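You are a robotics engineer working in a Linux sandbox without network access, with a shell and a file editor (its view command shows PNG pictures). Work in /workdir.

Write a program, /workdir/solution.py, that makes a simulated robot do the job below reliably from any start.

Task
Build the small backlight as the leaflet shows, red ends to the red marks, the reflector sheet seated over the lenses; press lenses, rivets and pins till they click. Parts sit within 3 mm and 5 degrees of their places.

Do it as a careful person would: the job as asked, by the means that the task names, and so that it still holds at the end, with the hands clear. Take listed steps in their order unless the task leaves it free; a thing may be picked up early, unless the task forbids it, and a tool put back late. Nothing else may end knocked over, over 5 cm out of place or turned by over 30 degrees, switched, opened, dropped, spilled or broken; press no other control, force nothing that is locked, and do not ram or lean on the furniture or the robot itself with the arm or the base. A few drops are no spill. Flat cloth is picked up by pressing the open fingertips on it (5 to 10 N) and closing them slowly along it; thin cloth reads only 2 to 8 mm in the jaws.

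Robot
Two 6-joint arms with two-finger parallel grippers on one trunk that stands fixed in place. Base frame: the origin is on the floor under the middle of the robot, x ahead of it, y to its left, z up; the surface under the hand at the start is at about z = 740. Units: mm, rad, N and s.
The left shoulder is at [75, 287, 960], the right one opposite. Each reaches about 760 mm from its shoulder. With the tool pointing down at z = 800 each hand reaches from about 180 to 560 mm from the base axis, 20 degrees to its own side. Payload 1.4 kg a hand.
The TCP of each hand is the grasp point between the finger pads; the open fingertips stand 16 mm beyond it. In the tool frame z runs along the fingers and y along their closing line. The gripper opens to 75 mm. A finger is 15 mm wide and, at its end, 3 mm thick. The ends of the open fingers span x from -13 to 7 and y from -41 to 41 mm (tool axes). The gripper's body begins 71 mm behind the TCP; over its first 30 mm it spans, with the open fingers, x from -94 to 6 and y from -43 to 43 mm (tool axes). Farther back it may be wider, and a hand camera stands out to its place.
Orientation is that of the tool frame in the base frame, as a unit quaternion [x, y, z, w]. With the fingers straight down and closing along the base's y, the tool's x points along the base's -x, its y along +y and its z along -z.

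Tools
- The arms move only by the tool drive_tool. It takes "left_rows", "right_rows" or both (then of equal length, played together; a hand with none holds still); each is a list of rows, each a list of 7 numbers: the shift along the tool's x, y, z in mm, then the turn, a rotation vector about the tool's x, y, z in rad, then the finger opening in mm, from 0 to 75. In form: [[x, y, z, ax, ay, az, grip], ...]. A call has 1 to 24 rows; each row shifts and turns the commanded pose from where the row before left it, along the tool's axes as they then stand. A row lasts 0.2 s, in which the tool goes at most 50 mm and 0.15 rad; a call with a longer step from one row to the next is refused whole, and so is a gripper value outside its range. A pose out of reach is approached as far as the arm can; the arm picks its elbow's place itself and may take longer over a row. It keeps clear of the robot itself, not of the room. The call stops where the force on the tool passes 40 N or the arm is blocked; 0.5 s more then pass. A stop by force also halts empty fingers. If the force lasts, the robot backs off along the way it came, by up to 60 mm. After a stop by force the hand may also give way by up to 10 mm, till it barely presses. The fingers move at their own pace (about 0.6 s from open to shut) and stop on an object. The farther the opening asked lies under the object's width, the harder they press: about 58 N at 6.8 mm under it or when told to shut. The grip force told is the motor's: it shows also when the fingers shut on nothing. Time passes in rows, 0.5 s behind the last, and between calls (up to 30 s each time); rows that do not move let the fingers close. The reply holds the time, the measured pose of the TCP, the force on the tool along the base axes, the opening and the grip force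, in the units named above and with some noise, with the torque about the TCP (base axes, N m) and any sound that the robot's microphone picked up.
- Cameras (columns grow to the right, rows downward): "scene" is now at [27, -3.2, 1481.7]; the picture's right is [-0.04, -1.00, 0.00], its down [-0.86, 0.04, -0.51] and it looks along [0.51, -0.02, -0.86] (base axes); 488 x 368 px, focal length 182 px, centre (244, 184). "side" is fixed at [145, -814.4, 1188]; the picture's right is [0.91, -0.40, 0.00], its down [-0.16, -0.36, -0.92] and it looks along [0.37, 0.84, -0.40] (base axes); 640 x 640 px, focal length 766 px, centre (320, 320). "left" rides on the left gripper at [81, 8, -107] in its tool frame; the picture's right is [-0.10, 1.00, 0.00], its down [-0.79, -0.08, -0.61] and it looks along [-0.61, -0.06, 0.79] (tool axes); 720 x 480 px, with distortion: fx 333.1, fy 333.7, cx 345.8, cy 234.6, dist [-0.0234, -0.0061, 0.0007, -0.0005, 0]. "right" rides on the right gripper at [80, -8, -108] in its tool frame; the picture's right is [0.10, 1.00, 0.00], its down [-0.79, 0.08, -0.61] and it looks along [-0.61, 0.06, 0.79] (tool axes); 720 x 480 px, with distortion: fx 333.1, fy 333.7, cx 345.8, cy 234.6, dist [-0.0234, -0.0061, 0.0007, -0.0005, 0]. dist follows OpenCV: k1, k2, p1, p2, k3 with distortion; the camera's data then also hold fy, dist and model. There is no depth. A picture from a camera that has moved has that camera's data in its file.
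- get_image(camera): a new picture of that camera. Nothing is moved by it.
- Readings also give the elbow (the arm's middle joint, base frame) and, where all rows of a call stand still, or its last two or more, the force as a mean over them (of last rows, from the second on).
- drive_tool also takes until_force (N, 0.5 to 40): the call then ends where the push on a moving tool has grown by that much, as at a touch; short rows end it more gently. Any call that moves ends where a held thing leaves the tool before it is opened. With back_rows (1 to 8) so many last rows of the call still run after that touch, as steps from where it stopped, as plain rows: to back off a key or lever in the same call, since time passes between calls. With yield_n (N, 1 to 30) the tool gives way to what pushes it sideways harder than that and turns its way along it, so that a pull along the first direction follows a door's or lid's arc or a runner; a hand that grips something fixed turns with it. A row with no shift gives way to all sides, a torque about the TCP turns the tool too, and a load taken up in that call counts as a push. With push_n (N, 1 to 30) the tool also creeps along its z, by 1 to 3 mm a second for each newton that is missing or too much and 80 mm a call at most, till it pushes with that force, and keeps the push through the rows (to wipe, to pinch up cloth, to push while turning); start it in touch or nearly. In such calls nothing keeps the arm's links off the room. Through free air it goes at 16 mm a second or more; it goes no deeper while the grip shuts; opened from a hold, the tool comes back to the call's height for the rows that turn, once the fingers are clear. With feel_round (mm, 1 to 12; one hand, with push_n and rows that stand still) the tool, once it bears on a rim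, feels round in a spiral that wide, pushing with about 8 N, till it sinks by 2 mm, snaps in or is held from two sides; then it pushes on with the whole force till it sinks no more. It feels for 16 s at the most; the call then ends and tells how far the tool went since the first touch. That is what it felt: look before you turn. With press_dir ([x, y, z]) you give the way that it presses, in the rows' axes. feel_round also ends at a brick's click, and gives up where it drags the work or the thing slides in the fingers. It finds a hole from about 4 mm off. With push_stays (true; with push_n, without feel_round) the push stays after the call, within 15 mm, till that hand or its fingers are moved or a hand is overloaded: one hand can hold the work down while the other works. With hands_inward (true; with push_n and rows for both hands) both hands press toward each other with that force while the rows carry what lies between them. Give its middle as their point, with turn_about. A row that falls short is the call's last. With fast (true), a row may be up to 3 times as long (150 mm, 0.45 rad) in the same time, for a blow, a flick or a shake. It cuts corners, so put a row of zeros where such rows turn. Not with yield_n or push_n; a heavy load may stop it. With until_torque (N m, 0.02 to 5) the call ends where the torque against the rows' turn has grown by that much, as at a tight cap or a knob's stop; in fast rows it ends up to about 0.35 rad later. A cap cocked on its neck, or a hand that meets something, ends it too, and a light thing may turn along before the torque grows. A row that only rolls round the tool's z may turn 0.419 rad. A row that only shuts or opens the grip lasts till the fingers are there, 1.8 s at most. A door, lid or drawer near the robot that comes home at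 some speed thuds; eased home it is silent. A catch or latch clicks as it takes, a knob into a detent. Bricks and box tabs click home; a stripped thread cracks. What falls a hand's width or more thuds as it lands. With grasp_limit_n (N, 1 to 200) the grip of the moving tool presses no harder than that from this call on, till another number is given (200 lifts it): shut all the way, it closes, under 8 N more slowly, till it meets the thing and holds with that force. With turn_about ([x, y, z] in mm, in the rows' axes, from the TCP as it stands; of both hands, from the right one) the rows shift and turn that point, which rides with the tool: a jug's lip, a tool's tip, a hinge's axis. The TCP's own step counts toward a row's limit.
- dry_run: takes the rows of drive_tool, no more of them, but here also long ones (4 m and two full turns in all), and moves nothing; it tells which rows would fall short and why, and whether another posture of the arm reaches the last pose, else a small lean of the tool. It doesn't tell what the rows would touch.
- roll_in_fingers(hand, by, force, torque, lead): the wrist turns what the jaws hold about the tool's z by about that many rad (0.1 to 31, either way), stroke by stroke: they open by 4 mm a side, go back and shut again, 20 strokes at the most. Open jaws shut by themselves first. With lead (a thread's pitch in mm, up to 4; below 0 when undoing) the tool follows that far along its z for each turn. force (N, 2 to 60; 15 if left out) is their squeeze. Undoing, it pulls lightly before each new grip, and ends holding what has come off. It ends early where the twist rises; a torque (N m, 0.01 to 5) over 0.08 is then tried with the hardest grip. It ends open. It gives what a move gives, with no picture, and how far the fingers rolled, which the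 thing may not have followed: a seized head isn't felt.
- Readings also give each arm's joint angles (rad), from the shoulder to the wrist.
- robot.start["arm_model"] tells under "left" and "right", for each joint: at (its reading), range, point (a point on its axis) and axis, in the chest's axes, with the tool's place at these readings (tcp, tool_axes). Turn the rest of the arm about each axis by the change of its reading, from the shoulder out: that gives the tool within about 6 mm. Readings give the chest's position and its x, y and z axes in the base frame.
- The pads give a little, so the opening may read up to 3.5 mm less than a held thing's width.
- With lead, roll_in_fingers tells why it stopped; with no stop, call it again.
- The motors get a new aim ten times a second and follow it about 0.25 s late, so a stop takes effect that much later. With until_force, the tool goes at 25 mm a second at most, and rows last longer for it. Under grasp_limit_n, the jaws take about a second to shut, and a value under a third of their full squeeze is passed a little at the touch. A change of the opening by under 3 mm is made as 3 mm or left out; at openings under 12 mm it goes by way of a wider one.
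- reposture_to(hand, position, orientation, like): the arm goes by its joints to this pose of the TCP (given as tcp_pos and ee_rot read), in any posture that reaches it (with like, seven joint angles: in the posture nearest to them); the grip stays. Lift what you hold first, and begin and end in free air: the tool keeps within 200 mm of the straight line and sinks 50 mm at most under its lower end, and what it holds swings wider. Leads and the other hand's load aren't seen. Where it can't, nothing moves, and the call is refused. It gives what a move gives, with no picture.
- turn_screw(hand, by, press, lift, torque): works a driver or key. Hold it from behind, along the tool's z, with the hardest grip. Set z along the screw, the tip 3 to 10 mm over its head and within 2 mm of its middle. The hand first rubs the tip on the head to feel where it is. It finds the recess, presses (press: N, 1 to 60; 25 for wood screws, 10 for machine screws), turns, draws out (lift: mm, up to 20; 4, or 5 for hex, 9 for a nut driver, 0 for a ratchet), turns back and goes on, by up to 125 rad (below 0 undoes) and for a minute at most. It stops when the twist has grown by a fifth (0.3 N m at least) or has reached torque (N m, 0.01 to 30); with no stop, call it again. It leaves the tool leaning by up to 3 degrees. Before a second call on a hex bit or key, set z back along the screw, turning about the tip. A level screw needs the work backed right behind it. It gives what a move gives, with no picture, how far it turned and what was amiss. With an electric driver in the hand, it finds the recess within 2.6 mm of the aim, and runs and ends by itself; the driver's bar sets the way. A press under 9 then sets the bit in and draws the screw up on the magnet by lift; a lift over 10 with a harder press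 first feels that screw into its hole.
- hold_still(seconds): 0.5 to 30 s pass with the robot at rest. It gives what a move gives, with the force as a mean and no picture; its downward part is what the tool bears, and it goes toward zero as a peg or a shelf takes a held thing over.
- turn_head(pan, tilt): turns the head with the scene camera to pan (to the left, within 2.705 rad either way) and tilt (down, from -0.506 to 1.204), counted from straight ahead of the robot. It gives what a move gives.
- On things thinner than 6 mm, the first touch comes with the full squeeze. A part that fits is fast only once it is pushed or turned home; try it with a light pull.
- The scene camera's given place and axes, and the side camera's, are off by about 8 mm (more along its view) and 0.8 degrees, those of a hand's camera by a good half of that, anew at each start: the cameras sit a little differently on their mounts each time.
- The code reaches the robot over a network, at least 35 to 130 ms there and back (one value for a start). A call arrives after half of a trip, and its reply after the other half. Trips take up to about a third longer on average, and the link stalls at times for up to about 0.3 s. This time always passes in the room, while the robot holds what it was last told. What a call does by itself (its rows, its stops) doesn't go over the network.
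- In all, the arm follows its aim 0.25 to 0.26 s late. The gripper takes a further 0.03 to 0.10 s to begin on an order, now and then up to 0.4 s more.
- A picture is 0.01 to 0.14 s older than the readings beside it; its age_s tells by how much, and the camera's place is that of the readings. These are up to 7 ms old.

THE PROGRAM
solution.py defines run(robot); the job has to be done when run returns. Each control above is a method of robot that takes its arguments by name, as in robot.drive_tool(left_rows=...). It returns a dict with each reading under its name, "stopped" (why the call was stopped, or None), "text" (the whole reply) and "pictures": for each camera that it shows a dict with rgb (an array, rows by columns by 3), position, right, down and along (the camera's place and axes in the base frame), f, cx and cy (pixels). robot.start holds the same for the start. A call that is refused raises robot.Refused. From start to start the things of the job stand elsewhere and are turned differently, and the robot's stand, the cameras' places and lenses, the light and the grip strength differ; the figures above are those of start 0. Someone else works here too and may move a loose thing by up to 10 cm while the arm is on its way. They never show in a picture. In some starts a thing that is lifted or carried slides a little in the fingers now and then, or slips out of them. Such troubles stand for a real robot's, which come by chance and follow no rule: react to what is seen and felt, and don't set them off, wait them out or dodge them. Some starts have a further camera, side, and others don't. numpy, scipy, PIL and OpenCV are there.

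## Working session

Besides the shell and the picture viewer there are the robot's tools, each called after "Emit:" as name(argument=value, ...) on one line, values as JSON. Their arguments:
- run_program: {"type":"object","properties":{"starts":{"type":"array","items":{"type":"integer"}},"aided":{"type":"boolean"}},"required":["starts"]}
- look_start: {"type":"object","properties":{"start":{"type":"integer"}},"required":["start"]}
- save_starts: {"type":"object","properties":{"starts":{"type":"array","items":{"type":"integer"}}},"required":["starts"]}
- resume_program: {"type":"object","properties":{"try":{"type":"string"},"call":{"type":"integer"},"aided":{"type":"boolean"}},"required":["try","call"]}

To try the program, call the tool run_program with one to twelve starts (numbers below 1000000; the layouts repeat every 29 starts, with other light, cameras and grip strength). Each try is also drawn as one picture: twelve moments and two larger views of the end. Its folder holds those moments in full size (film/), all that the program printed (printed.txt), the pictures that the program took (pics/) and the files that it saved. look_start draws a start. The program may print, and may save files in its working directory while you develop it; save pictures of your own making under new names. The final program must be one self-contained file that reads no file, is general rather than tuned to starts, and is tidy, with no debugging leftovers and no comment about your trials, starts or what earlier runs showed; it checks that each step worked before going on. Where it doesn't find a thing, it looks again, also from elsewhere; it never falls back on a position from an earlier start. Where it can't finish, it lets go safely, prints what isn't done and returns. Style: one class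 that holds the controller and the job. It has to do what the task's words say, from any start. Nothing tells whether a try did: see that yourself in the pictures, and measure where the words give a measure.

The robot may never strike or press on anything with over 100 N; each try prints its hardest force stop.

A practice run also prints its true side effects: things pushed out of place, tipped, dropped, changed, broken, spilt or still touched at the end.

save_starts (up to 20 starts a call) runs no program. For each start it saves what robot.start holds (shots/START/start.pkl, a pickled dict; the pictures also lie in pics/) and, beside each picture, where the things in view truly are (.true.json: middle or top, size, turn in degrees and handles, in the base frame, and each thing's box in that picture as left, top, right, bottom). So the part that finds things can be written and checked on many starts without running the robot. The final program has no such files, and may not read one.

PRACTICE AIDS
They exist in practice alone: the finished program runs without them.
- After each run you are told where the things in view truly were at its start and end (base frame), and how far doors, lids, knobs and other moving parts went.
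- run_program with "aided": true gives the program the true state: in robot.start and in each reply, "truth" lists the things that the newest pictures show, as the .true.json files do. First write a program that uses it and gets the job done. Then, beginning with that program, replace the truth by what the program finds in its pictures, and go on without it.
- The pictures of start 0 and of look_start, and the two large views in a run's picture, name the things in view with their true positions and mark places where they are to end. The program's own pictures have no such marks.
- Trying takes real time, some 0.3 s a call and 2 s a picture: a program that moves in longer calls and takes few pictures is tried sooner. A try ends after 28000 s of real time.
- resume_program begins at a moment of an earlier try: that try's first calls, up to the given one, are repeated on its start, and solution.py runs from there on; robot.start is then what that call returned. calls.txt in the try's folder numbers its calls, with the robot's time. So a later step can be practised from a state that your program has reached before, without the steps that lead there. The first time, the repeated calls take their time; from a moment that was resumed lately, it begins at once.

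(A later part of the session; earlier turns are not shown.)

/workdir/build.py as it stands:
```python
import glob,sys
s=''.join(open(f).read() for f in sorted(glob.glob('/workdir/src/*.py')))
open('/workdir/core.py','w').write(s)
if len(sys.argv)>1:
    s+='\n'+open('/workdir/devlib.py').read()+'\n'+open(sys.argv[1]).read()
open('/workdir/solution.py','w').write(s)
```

Emit:
run_program(starts=[1003], aided=true)

```text
start 1003: the program ran to its end; ended at 53 s after 43 calls; force stops 0; side effects: none; picture: runs/055_start1003/film.png
truly, at the start (base frame, mm): small backlight pan middle [457.0, 170.0, 759.0], turned 12.0 degrees; short backlight strip middle [428.0, -108.0, 765.0], turned 0.0 degrees; short backlight strip middle [428.0, -158.0, 765.0], turned 0.0 degrees; small reflector sheet middle [470.0, 468.0, 753.0], turned -10.0 degrees; clip-on lens middle [284.0, -216.0, 765.0], turned -90.0 degrees; clip-on lens middle [326.0, -216.0, 765.0], turned -90.0 degrees; clip-on lens middle [368.0, -216.0, 765.0], turned -90.0 degrees; clip-on lens middle [410.0, -215.0, 765.0], turned -90.0 degrees; clip-on lens middle [284.0, -266.0, 765.0], turned -90.0 degrees; clip-on lens middle [326.0, -266.0, 765.0], turned -90.0 degrees; clip-on lens middle [368.0, -266.0, 765.0], turned -90.0 degrees; clip-on lens middle [410.0, -265.0, 765.0], turned -90.0 degrees; push rivet middle [315.0, -352.0, 749.0], turned -11.0 degrees; push rivet middle [659.0, -257.0, 749.0], turned -51.0 degrees; push rivet middle [293.0, -1.0, 749.0], turned 80.0 degrees; push rivet middle [543.0, -346.0, 749.0], turned -57.0 degrees
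truly, at the end (base frame, mm): small backlight pan middle [457.0, 170.0, 759.0], turned 12.0 degrees; short backlight strip middle [428.0, -108.0, 765.0], turned 0.0 degrees; short backlight strip middle [428.0, -158.0, 765.0], turned 0.0 degrees; small reflector sheet middle [470.0, 468.0, 753.0], turned -10.0 degrees; clip-on lens middle [284.0, -216.0, 765.0], turned -90.0 degrees; clip-on lens middle [326.0, -216.0, 765.0], turned -90.0 degrees; clip-on lens middle [368.0, -216.0, 765.0], turned -90.0 degrees; clip-on lens middle [410.0, -215.0, 765.0], turned -90.0 degrees; clip-on lens middle [284.0, -266.0, 765.0], turned -90.0 degrees; clip-on lens middle [326.0, -266.0, 765.0], turned -90.0 degrees; clip-on lens middle [368.0, -266.0, 765.0], turned -90.0 degrees; clip-on lens middle [410.0, -265.0, 765.0], turned -90.0 degrees; push rivet middle [315.0, -352.0, 749.0], turned -11.0 degrees; push rivet middle [659.0, -257.0, 749.0], turned -51.0 degrees; push rivet middle [293.0, -1.0, 749.0], turned 80.0 degrees; push rivet middle [543.0, -346.0, 749.0], turned -57.0 degrees
```

```bash
cd /workdir && python3 build.py; tr -s ' ' < runs/055_start1003/dev.txt | cut -c1-220
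```

```text
[0 0s] T [439.73 340.75 762.78] [ 0.22 1.19 -0.58 -0.21 0.44 0.71] [ 0.22 1.26 -0.59 -0.28 0.44 0.71] [-2.5 -1.53 -1.12 -3.1 -1.53 -2.06] [ 2.5 2.05 1.48 -0.04 1.53 2.06]
[2 4s] hover [418.69 336.4 779.11] 772.8 F [-2.81 -1.09 -0.91] w 13.0
[3 5s] down [417.9 335.8 778.1] 770.8 F [-2.34 -1.44 -0.54] w 13.0
[4 6s] down [415.1 335.7 776.1] 768.8 F [ 0.29 -1.05 -1.21] w 13.0
[5 8s] down [414.9 335.2 775.09] 766.8 F [-4.87 -1.97 -0.13] w 13.0
[6 9s] down [413.3 335.3 774.5] 764.8 F [-0.99 -0.8 -0.48] w 13.0
[7 10s] down [412.51 335.1 772.89] 762.8 F [-2.17 -1.24 -0.36] w 13.0
[8 11s] down [411. 333.9 771.7] 760.8 F [-1.4 -1. 0.15] w 13.0
[9 12s] down [408.7 333.6 770. ] 758.8 F [-2.64 -1.02 -0.77] w 13.0
[10 13s] down [407.7 333.4 769. ] 756.8 F [-1.22 -0.87 0.06] w 13.0
[11 14s] down [406. 332.9 767.9] 754.8 F [-3.69 -1.55 0.59] w 13.0
[12 16s] down [404.3 332.3 766.59] 752.8 F [-0.23 -0.31 0.08] w 13.0
[13 17s] down [404.5 332.2 764.99] 750.8 F [-4.34 -1.44 0.13] w 13.0
[14 18s] down [402.51 331.61 763.89] 748.8 F [-3.18 -0.75 -0.25] w 13.0
[15 19s] down [401.21 331.3 762.71] 746.8 F [-1.02 -0.29 0.67] w 13.0
[16 20s] down [399.3 330.8 761.59] 744.8 F [ 0.88 0.34 -0.09] w 13.0
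[17 21s] down [398.8 331.1 760.4] 742.8 F [-2.22 -1.06 1.08] w 13.0
[18 23s] down [397.9 331.29 759.3 ] 740.8 F [-0.58 -0.41 0.44] w 13.0
[19 24s] down [395.2 330.4 757.8] 738.8 F [ 1.45 0.67 -0.37] w 13.0
[20 25s] down [394.91 330.4 757.4 ] 736.8 F [-0.36 -0.31 0.59] w 13.0
[21 26s] down [393.8 329.7 756. ] 734.8 F [-0.93 0.01 0.69] w 13.0
[22 27s] down [392.4 329.8 754.4] 732.8 F [-0.77 -0.13 1.19] w 13.0
[23 28s] down [391.4 329.4 752.5] 730.8 F [-2.13 -0.51 1.23] w 13.0
[24 30s] down [391.11 329.79 751.2 ] 728.8 F [-0.79 -0.46 0.93] w 13.0
[25 31s] down [390.7 329.3 748.8] 726.8 F [-1.45 -0.34 1.51] w 13.0
[26 32s] down [390.7 329.59 747.01] 724.8 F [-0.67 0.33 2.09] w 13.0
[27 33s] down [390.59 329.2 746.61] 722.8 F [1.14 0.42 3.67] w 12.8
[29 35s] at 4 [390.8 329.2 748.8] 726.8 F [-2.21 -0.76 1.51] w 13.0
[30 36s] opened [390.6 328.1 750.1] 726.8 F [-0.24 -0.14 2.82] w 22.8
[31 38s] risen [407.6 332.5 767.69] 757.8 F [-1.84 -0.97 -2.12] w 22.9
[33 40s] at 2 [391.51 329. 747.1 ] 724.8 F [-1.28 -0.69 2.1 ] w 13.0
[34 41s] opened [390.5 326.19 749.8 ] 724.8 F [4.37 0.98 3.3 ] w 22.7
[35 43s] risen [406.11 331.29 768.2 ] 757.8 F [-0.63 -0.67 -2.18] w 22.9
[37 46s] at 0 [391.3 328.5 746.59] 722.8 F [1.17 0.04 4.33] w 12.8
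[38 46s] opened [390.69 325.5 749. ] 722.8 F [-4.1 -0.96 7.27] w 22.3
[39 48s] risen [409.5 332.1 767. ] 757.8 F [-2.95 -1.46 -0.93] w 22.8
[41 51s] at -2 [391.3 327.9 746.11] 720.8 F [6.95 3.13 6.86] w 12.6
[42 52s] opened [390.7 325. 748.51] 720.8 F [1.16 1.13 9.59] w 22.0
[43 53s] risen [409.01 331.6 766.8 ] 757.8 F [-0.65 -0.65 -2.73] w 22.6
[43 53s] real 52 cpu 1
```

```bash
cd /workdir && cat src/60_job* && cat ed.py
```

```text
    # -------------------------------------------------------------- handling

    def approach(self, hand, target, tool, above):
        """Comes to hover over the pose that `tool()` gives, and makes sure that the target is there."""
        self.hover(hand, tool(), above)
        view = self.look(hand, target)
        if target is None or target.seen:
            return view
        if not self.inspect(target, [hand]):
            raise Setback(f"the {target.kind} is not where it was")
        self.hover(hand, tool(), above)
        return self.look(hand)

    def reach_down(self, hand, part, tool, deeper):
        """Brings the open fingers round a part from above; askew of a pin, they open wider for its spike."""
        arm, around = self.arms[hand], HANDLING[part.kind].around
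        wider = 8 * (inverse(self.pose_of(part)) @ tool())[2, 1] * (part.kind == "pin")
        arm.grip = around + 2 * abs(wider)
        self.approach(hand, part, lambda: tool() @ shift(y=wider), 35)
        seen_from_above = part.seen
        self.go(hand, self.lifted(hand, tool() @ shift(y=wider), 2.5))
        self.look(hand, part)
        if part.kind in PROFILES and not (part.seen or seen_from_above) and self.failures < 2:
            part.examined = False
            raise Setback(f"the {part.kind} does not lie as it seemed to")
        self.go(hand, shift(z=-deeper) @ tool() @ shift(y=wider), (1, 1, 0.8 if self.is_upright(part) else 0.5), 10)
        if part.kind == "strip" or abs(wider) > 1:
            arm.grip = around
            self.move(hand, shift(z=-DEEPER * (part.kind == "strip")) @ tool())

    def reach_along(self, hand, part, tool):
        """Brings the open fingers round a part along their length: the sheet's wall, or a part at the end of the reach.

        There a part that topples is lost, so the hand goes by small steps and gives up if it can't get well round it.
        """
        far = part.kind in PROFILES
        self.arms[hand].grip = HANDLING[part.kind].around
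        self.approach(hand, part, lambda: tool() @ shift(z=-30), 15)
        for back in (20, 13, 6, 0)[:4 if far else 1]:
            self.go(hand, tool() @ shift(z=-back), (1, 1, 1), 4 if far else 1)
            self.look(hand, part)
        self.go(hand, tool(), (1, 1, 0.8), 10)
        miss = apply(inverse(tool()) @ self.tool_pose(hand), FINGERTIPS) - FINGERTIPS
        if far and length(miss) > 2.5:
            self.go(hand, tool() @ shift(z=-25))
            raise Setback(f"the fingers do not get round the {part.kind}")

    def pick(self, carry):
        """Takes up a part.

        A lens on its post has to be taken too low to be pressed on with that hold. A rivet at the end of
        the reach is kept even if it has tipped crosswise into the jaws.
        """
        hand, part = carry.hand, carry.part
        arm, way = self.arms[hand], HANDLING[part.kind]
        pinch = part.kind == "sheet"
        on_post = part.kind == "lens" and tuple(part.rest[:3, 3]) in LENS_POSTS
        askew = part.kind in PROFILES and self.is_upright(part) and abs(carry.grasp[2, 1]) > 0.1
        by_spike = askew and part.kind == "pin"

        def tool():
            return self.pose_of(part) @ carry.grasp

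        self.loosen(part, 1.2 * ANY_SHIFT * (part.parent is None))
        if pinch or askew:
            self.reach_along(hand, part, tool)
        else:
            self.reach_down(hand, part, tool, DEEPER * on_post)
        self.set_grip(hand, 0, 20 if askew else way.squeeze)
        far = length((self.pose_of(part)[:3, 3] - SHOULDER[hand])[:2]) > 650
        crosswise = far and part.kind == "rivet" and arm.width <= way.width - 2.5
        arm.least_width = -1 if by_spike else 0.5 if crosswise else way.width - 2.5
        if not arm.least_width < arm.width < way.width + (2.5 if carry.stop.seat else 6):
            self.set_grip(hand, way.around)
            part.examined = False
            raise Setback(f"the {part.kind} did not come into the jaws")
        off = inverse(self.tool_pose(hand)) @ tool()
        x, _, z = apply(off, FINGERTIPS)
        in_hand = shift(x, 0, z) @ turn(y=turn_of(off)[1]) @ shift(*-FINGERTIPS) @ inverse(carry.grasp)
        in_hand[1, 3] *= part.kind != "strip"
        if by_spike or crosswise:
            closing = carry.grasp[:3, 1]
            tipping = -np.copysign(np.arccos(abs(closing[2])), closing[2]) / length(closing[:2])
            height, angle = (SPIKE, 1.2 * np.tan(closing[2])) if by_spike else (MIDDLE["rivet"], tipping)
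            in_hand = in_hand @ shift(z=height) @ turn(*np.cross(closing, UP) * angle) @ shift(z=-height)
        self.put(part, in_hand, IN_THE_PINCH if pinch else 0.2 * IN_THE_JAWS, hand=hand)
        arm.held, part.badly_held, part.seat = part, on_post or crosswise or not carry.final, None
        if self.is_wedged(part):
            self.work_loose(hand)
        self.rise(hand, 40)
        if not carry.stop.seat and not on_post:
            self.check_load(self.look(hand))

    def is_wedged(self, part):
        holes = apply(self.pose_of(self.all_of("board")[0]), NARROW_HOLES)
        return part.kind == "pin" and length(holes - self.pose_of(part)[:3, 3]).min() < 7

    def work_loose(self, hand):
        """Twists the held pin out of a hole that is tight enough to lift the board with it."""
        pose, tool = self.pose_of(self.arms[hand].held), self.tool_pose(hand)
        strokes = pose @ [shift(z=0.3 * k) @ turn(z=0.25 * (-1) ** k) for k in range(44)] @ inverse(pose) @ tool
        postures = [joints for joints in self.joints_for(hand, strokes) if not np.isnan(joints).any()]
        self.drive(hand, [self.forward(hand, joints) @ inverse(self.arms[hand].lag) for joints in postures])
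        self.loosen(self.all_of("board")[0], 3 * ON_THE_LEVEL)

    def check_load(self, view, knocked=False):
        """Sees whether the part has slid in the fingers, and fails if it is gone."""
        arm = self.arms[view.hand]
        part = arm.held
        gone = arm.width < arm.least_width or (part.kind == "sheet" and not self.shows_sheet(view, part))
        if not gone and part.kind != "lens":
            askew = part.kind in PROFILES and abs(part.rest[1, 2]) > 0.1
            self.loosen(part, 1.5 * (ASKEW if askew else IN_THE_JAWS) + SWUNG * (knocked or part.kind in MARKS))
            seen = self.track(view, part, 5 if part.kind == "sheet" else 2)
            if not seen and part.kind in PROFILES and self.has_swung(view, part):
                raise Setback(f"the {part.kind} has turned in the fingers")
            gone = not seen and arm.width < 0.5
        if gone:
            part.examined = False
            raise Setback(f"the {part.kind} has slipped")

    def has_swung(self, view, part):
        """Looks whether a round part lies quite differently in the jaws, and if so, notes how."""
        held, middle = self.local_pose(part), MIDDLE[part.kind] * UP
        poses = [shift(*apply(held, middle)) @ turn(y=angle * DEG) @ shift(*-middle) for angle in range(0, 360, 10)]
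        fits = [self.fit_outline(view, part.kind, self.tool_pose(view.hand) @ pose, 25) for pose in poses]
        alike = np.array(poses)[:, :3, 2] @ held[:3, 2]
        merits = np.array([fit.share * fit.merit for fit in fits]) * (1 + 0.2 * alike + 0.4 * (alike > 0.92))
        swung = merits.max() > 0.45 and alike[merits.argmax()] <= 0.92
        if swung:
            self.put(part, poses[merits.argmax()], 3 * IN_THE_JAWS + 2 * SWUNG, hand=view.hand)
            self.track_outline(view, part)
            part.badly_held = True
        return swung

    def deliver(self, carry):
        """Brings the held part to a stop and lets go of it, unless it doesn't go home there."""
        hand, part, stop = carry.hand, carry.part, carry.stop

        def tool(height, aside=(0, 0)):
            return shift(*aside, height) @ self.pose_of(stop.parent) @ carry.end @ inverse(self.local_pose(part))

        target = self.chain(stop.parent)[-1] if stop.parent and part.kind != "sheet" else None
        self.check_load(self.approach(hand, target, lambda: tool(stop.above), 30))
        self.go(hand, tool(stop.above + 2))
        if stop.seat or stop.above > 10:
            self.check_load(self.look(hand))
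        if stop.seat and HANDLING[part.kind].push:
            if not self.press_home(hand, tool):
                part.badly_held = True
                self.failures += 1
                return self.rise(hand, 35)
        else:
            self.go(hand, tool(stop.above), (0.7, 0.7, 3), 3 * (stop.above > 10))
            self.go(hand, tool(stop.drop + 0.5))
            self.move(hand, tool(stop.drop - 1.5), still=0)
            missed_hole = stop.drop and part.kind in PROFILES and (self.tool_pose(hand) - tool(0))[2, 3] > 5
            carry.end = shift(z=STEM * missed_hole) @ carry.end
        self.let_go(hand, carry.end, stop.parent)
        part.seat = stop.seat
        if stop.seat and part.kind in MARKS:
            self.check_seat(part)
        elif stop.seat and not self.clicked:
            part.seat = None
            raise Setback(f"the {part.kind} has come off again")

    def press_home(self, hand, tool):
        """Presses the held part into its seat, after a miss where that most likely still is; tells whether it went."""
        arm = self.arms[hand]
        part, way = arm.held, HANDLING[arm.held.kind]

        def off_seat():
            return apply(self.tool_pose(hand), FINGERTIPS) - apply(tool(0), FINGERTIPS)

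        def is_home():
            return off_seat()[2] < 4.5 and (self.clicked or part.kind not in PROFILES)

        def sticks():
            return off_seat()[2] < 3.5 and not self.clicked and part.kind in STEMMED

        def press(height, most):
            push = 0
            while not is_home() and height > -12 and push < 40 and length(off_seat()[:2] - landed) < 5:
                borne = arm.force[2] - unloaded
                if borne > most or (borne > 12 and off_seat()[2] + GIVE * borne > 6.5):
                    break
                if borne < 4 and not push:
                    height -= 5 if height > 0 else 3
                else:
                    push += np.clip(most - borne, 4, 11)
                self.move(hand, tool(height, aim), 1, push)
            if push:
                self.move(hand, tool(min(height, -1), aim), 0)

        offsets = np.moveaxis(np.mgrid[-20:21, -20:21], 0, -1) / 4
        belief = (1 + (length(offsets) / 2.2) ** 2 + (offsets @ tool(0)[:2, 1] / 1.5) ** 2) ** -2
        for attempt in range(6):
            aim = offsets.reshape(-1, 2)[ndimage.gaussian_filter(belief, 2.5).argmax()]
            self.go(hand, tool(way.above, aim), (0.7, 0.7, 2), 3)
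            if attempt % 2:
                self.check_load(self.look(hand), knocked=True)
            self.clicked, unloaded = False, arm.force[2]
            self.go(hand, tool(way.above - 4, aim), (0.5, 0.5, 3), 3)
            landed = off_seat()[:2]
            press(way.above - 4, way.push * (1 + 0.13 * min(attempt, 2)))
            if sticks():
                self.check_load(self.look(hand), knocked=True)
            if sticks():
                self.take_higher(hand)
                press(1, 1.26 * way.push)
            for thing in [self.pan] + self.all_of("strip"):
                self.loosen(thing, 0.3 * ON_THE_LEVEL)
            if is_home():
                return True
            belief *= 1 - 0.93 * np.exp(-(length(offsets - (landed + aim) / 2) / 1.3) ** 4)
        return False

    def take_higher(self, hand):
        """Takes a new hold on a part that sticks in its hole, so that the fingers leave room to press it home."""
        part = self.arms[hand].held
        way, pose, tool = HANDLING[part.kind], self.pose_of(part), self.tool_pose(hand)
        lowest = apply(inverse(self.local_pose(part)), FINGER)[:, 2].min()
        self.set_grip(hand, way.loose)
        self.go(hand, shift(z=max(way.low - lowest, 0) + 0.5) @ tool, (1, 1, 0.6), 3)
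        self.set_grip(hand, 0, way.squeeze)
        self.put(part, inverse(self.tool_pose(hand)) @ pose, IN_THE_JAWS, hand=hand)

    def let_go(self, hand, pose, parent):
        arm = self.arms[hand]
        part = arm.held
        self.set_grip(hand, HANDLING[part.kind].loose)
        arm.held = None
        self.put(part, pose, ON_THE_LEVEL, parent)
        if not self.is_upright(part):
            on_its_side = self.lying(part.kind, np.arctan2(pose[1, 2], pose[0, 2]) / DEG, 90)
            self.put(part, shift(*apply(pose, MIDDLE[part.kind] * UP)[:2], TABLE) @ on_its_side, 2 * ON_THE_LEVEL)
        if part.kind == "sheet":
            self.go(hand, self.tool_pose(hand) @ shift(z=-30))
        self.rise(hand, 35)

    def check_seat(self, part):
        """Measures whether a strip or the sheet lies flat in its seat, and helps a sheet that has hung up."""
        corners = self.body(part.kind)
        for push in (4, 7, 10, None):
            self.loosen(part, np.array([2, 2, 3, 3 * (part.kind == "sheet"), 3, 2]))
            seen = self.inspect(part)
            off = np.abs(apply(self.local_pose(part), corners) - apply(part.rest, corners)).max(0)
            if seen and np.all(off < ((2.5, 2.5, 3) if push else (3.5, 3.5, 6))):
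                return self.put(part, part.rest, 0.5 * ON_THE_LEVEL, self.pan)
            if not (seen and push and part.kind == "sheet"):
                part.seat, part.examined = None, seen
                raise Setback(f"the {part.kind} is not in its seat")
            self.pat_down(part, push)

    def stroke(self, thing, touches, way, push):
        """Sets the fingers on a thing and draws them along, pressing down.

        The `touches` are tool poses in the thing's axes, the preferred ones first.
        """
        ends = np.array([shift(z=2) @ along @ self.pose_of(thing) @ touches for along in (shift(), shift(*way))])
        heights = self.height_map(without=[thing])
        efforts = np.array([self.efforts(hand, ends, IDLE_OPENING, heights).mean(0) for hand in HANDS])
        if np.isinf(efforts.min()):
            return
        side, best = np.unravel_index(np.argmin(efforts + np.linspace(0, 10, len(touches))), efforts.shape)
        hand = HANDS[side]

        def tool():
            return self.pose_of(thing) @ touches[best]

        self.arms[hand].grip = IDLE_OPENING
        self.approach(hand, None, tool, 35)
        self.go(hand, shift(z=8) @ tool(), (1, 1, 1), 2)
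        self.look(hand, thing)
        self.go(hand, shift(z=2) @ tool(), (1, 1, 1), 4)
        self.move(hand, tool(), push=push)
        self.move(hand, shift(*way) @ tool(), push=push)
        self.rise(hand, 35)

    def pat_down(self, sheet, push):
        """Strokes the higher end of the sheet into its seat."""
        spot = max((shift(x, 0, 0.6) for x in (-97, 97)), key=lambda spot: (self.local_pose(sheet) @ spot)[2, 3])
        touches = [turn(z=heading * DEG) @ self.side_grasp(lean, 0)
                   for lean in range(0, 41, 5) for heading in range(0, 360, 15)]
        way = (self.pose_of(self.pan) @ sheet.rest - self.pose_of(sheet)) @ spot
        self.stroke(sheet, spot @ touches, way[:3, 3], push)

    def pull_closer(self, part):
        """Lays the back of a finger on a round part that no grasp reaches, and draws it toward the robot."""
        pose = self.pose_of(part)
        top = np.r_[apply(pose, MIDDLE[part.kind] * UP)[:2], apply(pose, self.body(part.kind))[:, 2].max()]
        outward = min(((top - shoulder)[:2] for shoulder in SHOULDER.values()), key=length)
        touches = [pointing_down(np.arctan2(*outward[::-1]), lean * DEG) @ turn(z=side * np.pi / 2)
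                   @ shift(4, side * (IDLE_OPENING / 2 + 5.4), -1) for lean in range(44, 75, 2) for side in (-1, 1)]
        self.stroke(part, inverse(pose) @ shift(*top) @ touches, -28 * outward / length(outward), 2)
        part.examined = False

    def count_seated(self):
        """Looks whether all round parts that were fitted are still there."""
        unseen = [part for part in self.all_of(*PROFILES) if part.seat]
        for distance, twist, lean in VIEWPOINTS * 2:
            middle = np.mean([self.pose_of(part)[:3, 3] for part in unseen], 0)
            view = self.look(self.aim_at(middle, distance, twist=twist, lean=lean), self.pan)
            unseen = [part for part in unseen if self.fit_outline(view, part.kind, self.pose_of(part), 4).share < 0.55]
            if not unseen:
                return
        for thing in unseen if self.pan.seen else [self.pan]:
            thing.examined, thing.seat = False, None
        raise Setback(f"a {unseen[0].kind} is missing from its seat")

    def withdraw(self):
        """Gets the hands clear after a setback, and notes what they have lost."""
        for hand, arm in self.arms.items():
            part = arm.held
            lost = self.has_lost()
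            if apply(self.tool_pose(hand), FINGERTIPS)[2] < TABLE + CRUISE:
                self.rise(hand, 35)
            if part:
                self.drive(hand, [], still=3)
            if part and (lost or not part.examined or arm.width < arm.least_width):
                arm.held, part.examined = None, False
                self.put(part, shift(*self.pose_of(part)[:2, 3], TABLE), ON_THE_LEVEL)
                self.set_grip(hand, IDLE_OPENING)
        for part in self.all_of(*PROFILES):
            if not part.examined:
                self.last_loss = self.pose_of(part)[:2, 3]
                self.forget(part)

    def take_stock(self):
        """Finds again the large things that are not where they were."""
        view = self.overview()
        (sheet,) = self.all_of("sheet")
        for thing in sorted(self.all_of(*MARKS), key=lambda thing: thing is not sheet):
            under_sheet = thing is not sheet and np.any(self.footprint(sheet, -15) & self.footprint(thing))
            if thing.hand or thing.seat or (under_sheet and not sheet.seat):
                continue
            moved = all(length((pose - self.pose_of(thing))[:2, 3]) > 25 for pose in self.locate(view, thing.kind))
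            if (moved or not thing.examined) and not (thing.examined and self.inspect(thing)):
                self.find_large(thing, view)

    # --------------------------------------------------------------- the job

    def free_seats(self, kind):
        return [seat for seat in SEATS[kind] if all(part.seat != seat for part in self.all_of(kind))]

    def next_pair(self, kind):
        """The free seat that is the hardest to reach, and the part that is best brought there."""
        seat = max(self.free_seats(kind), key=lambda seat: min(
            length(apply(self.pose_of(self.pan), seat) - SHOULDER[hand]) for hand in HANDS))
        loose = [part for part in self.all_of(kind) if not part.seat]
        if not loose:
            raise Setback(f"a {kind} is not to be found")
        return seat, min(loose, key=lambda part: (
            not part.hand, self.plan(part, seat, False).cost, self.pose_of(part)[0, 3]))

    def fetch(self, part, seat):
        """Takes up a part for a seat; where there is no way to, a round part is drawn closer for the next attempt."""
        try:
            carry = self.next_carry(part, seat)
        except Setback:
            if part.kind in PROFILES:
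                self.pull_closer(part)
            raise
        self.pick(carry)

    def fit_one(self, kind):
        """Brings one part of a kind to its seat."""
        loose = [part for part in self.all_of(kind) if not part.seat]
        if kind in self.lacking() and (not loose or self.failures == 1) and not any(part.hand for part in loose):
            self.search([kind])
        seat, part = self.next_pair(kind)
        for _ in range(7):
            if not part.hand:
                self.fetch(part, seat)
            self.deliver(self.next_carry(part, seat))
            if part.seat:
                return
        raise Setback(f"a {kind} does not get to its place")

    def build(self):
        self.survey()
        for kind in HANDLING:
            while self.free_seats(kind):
                try:
                    if self.failures:
                        self.withdraw()
                        self.take_stock()
                    self.fit_one(kind)
                    self.failures = 0
                    if kind in PROFILES and not self.free_seats(kind):
                        self.count_seated()
                except (Setback, self.robot.Refused) as setback:
                    print("Setback:", setback)
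                    self.setbacks, self.failures = self.setbacks + 1, self.failures + 1
                    if self.failures > MOST_FAILURES:
                        raise
        self.make_room_for(None)

def sub(p,a,b,n=1):
    p=__import__('glob').glob('/workdir/src/'+p+'*')[0]; s=open(p).read(); assert a in s,(p,a); open(p,'w').write(s.replace(a,b) if n==0 else s.replace(a,b,n))
def cut(p,a,b,new):
    p=__import__('glob').glob('/workdir/src/'+p+'*')[0]; s=open(p).read(); i=s.index(a); j=s.index(b,i) if b else len(s); open(p,'w').write(s[:i]+new+s[j:])
```

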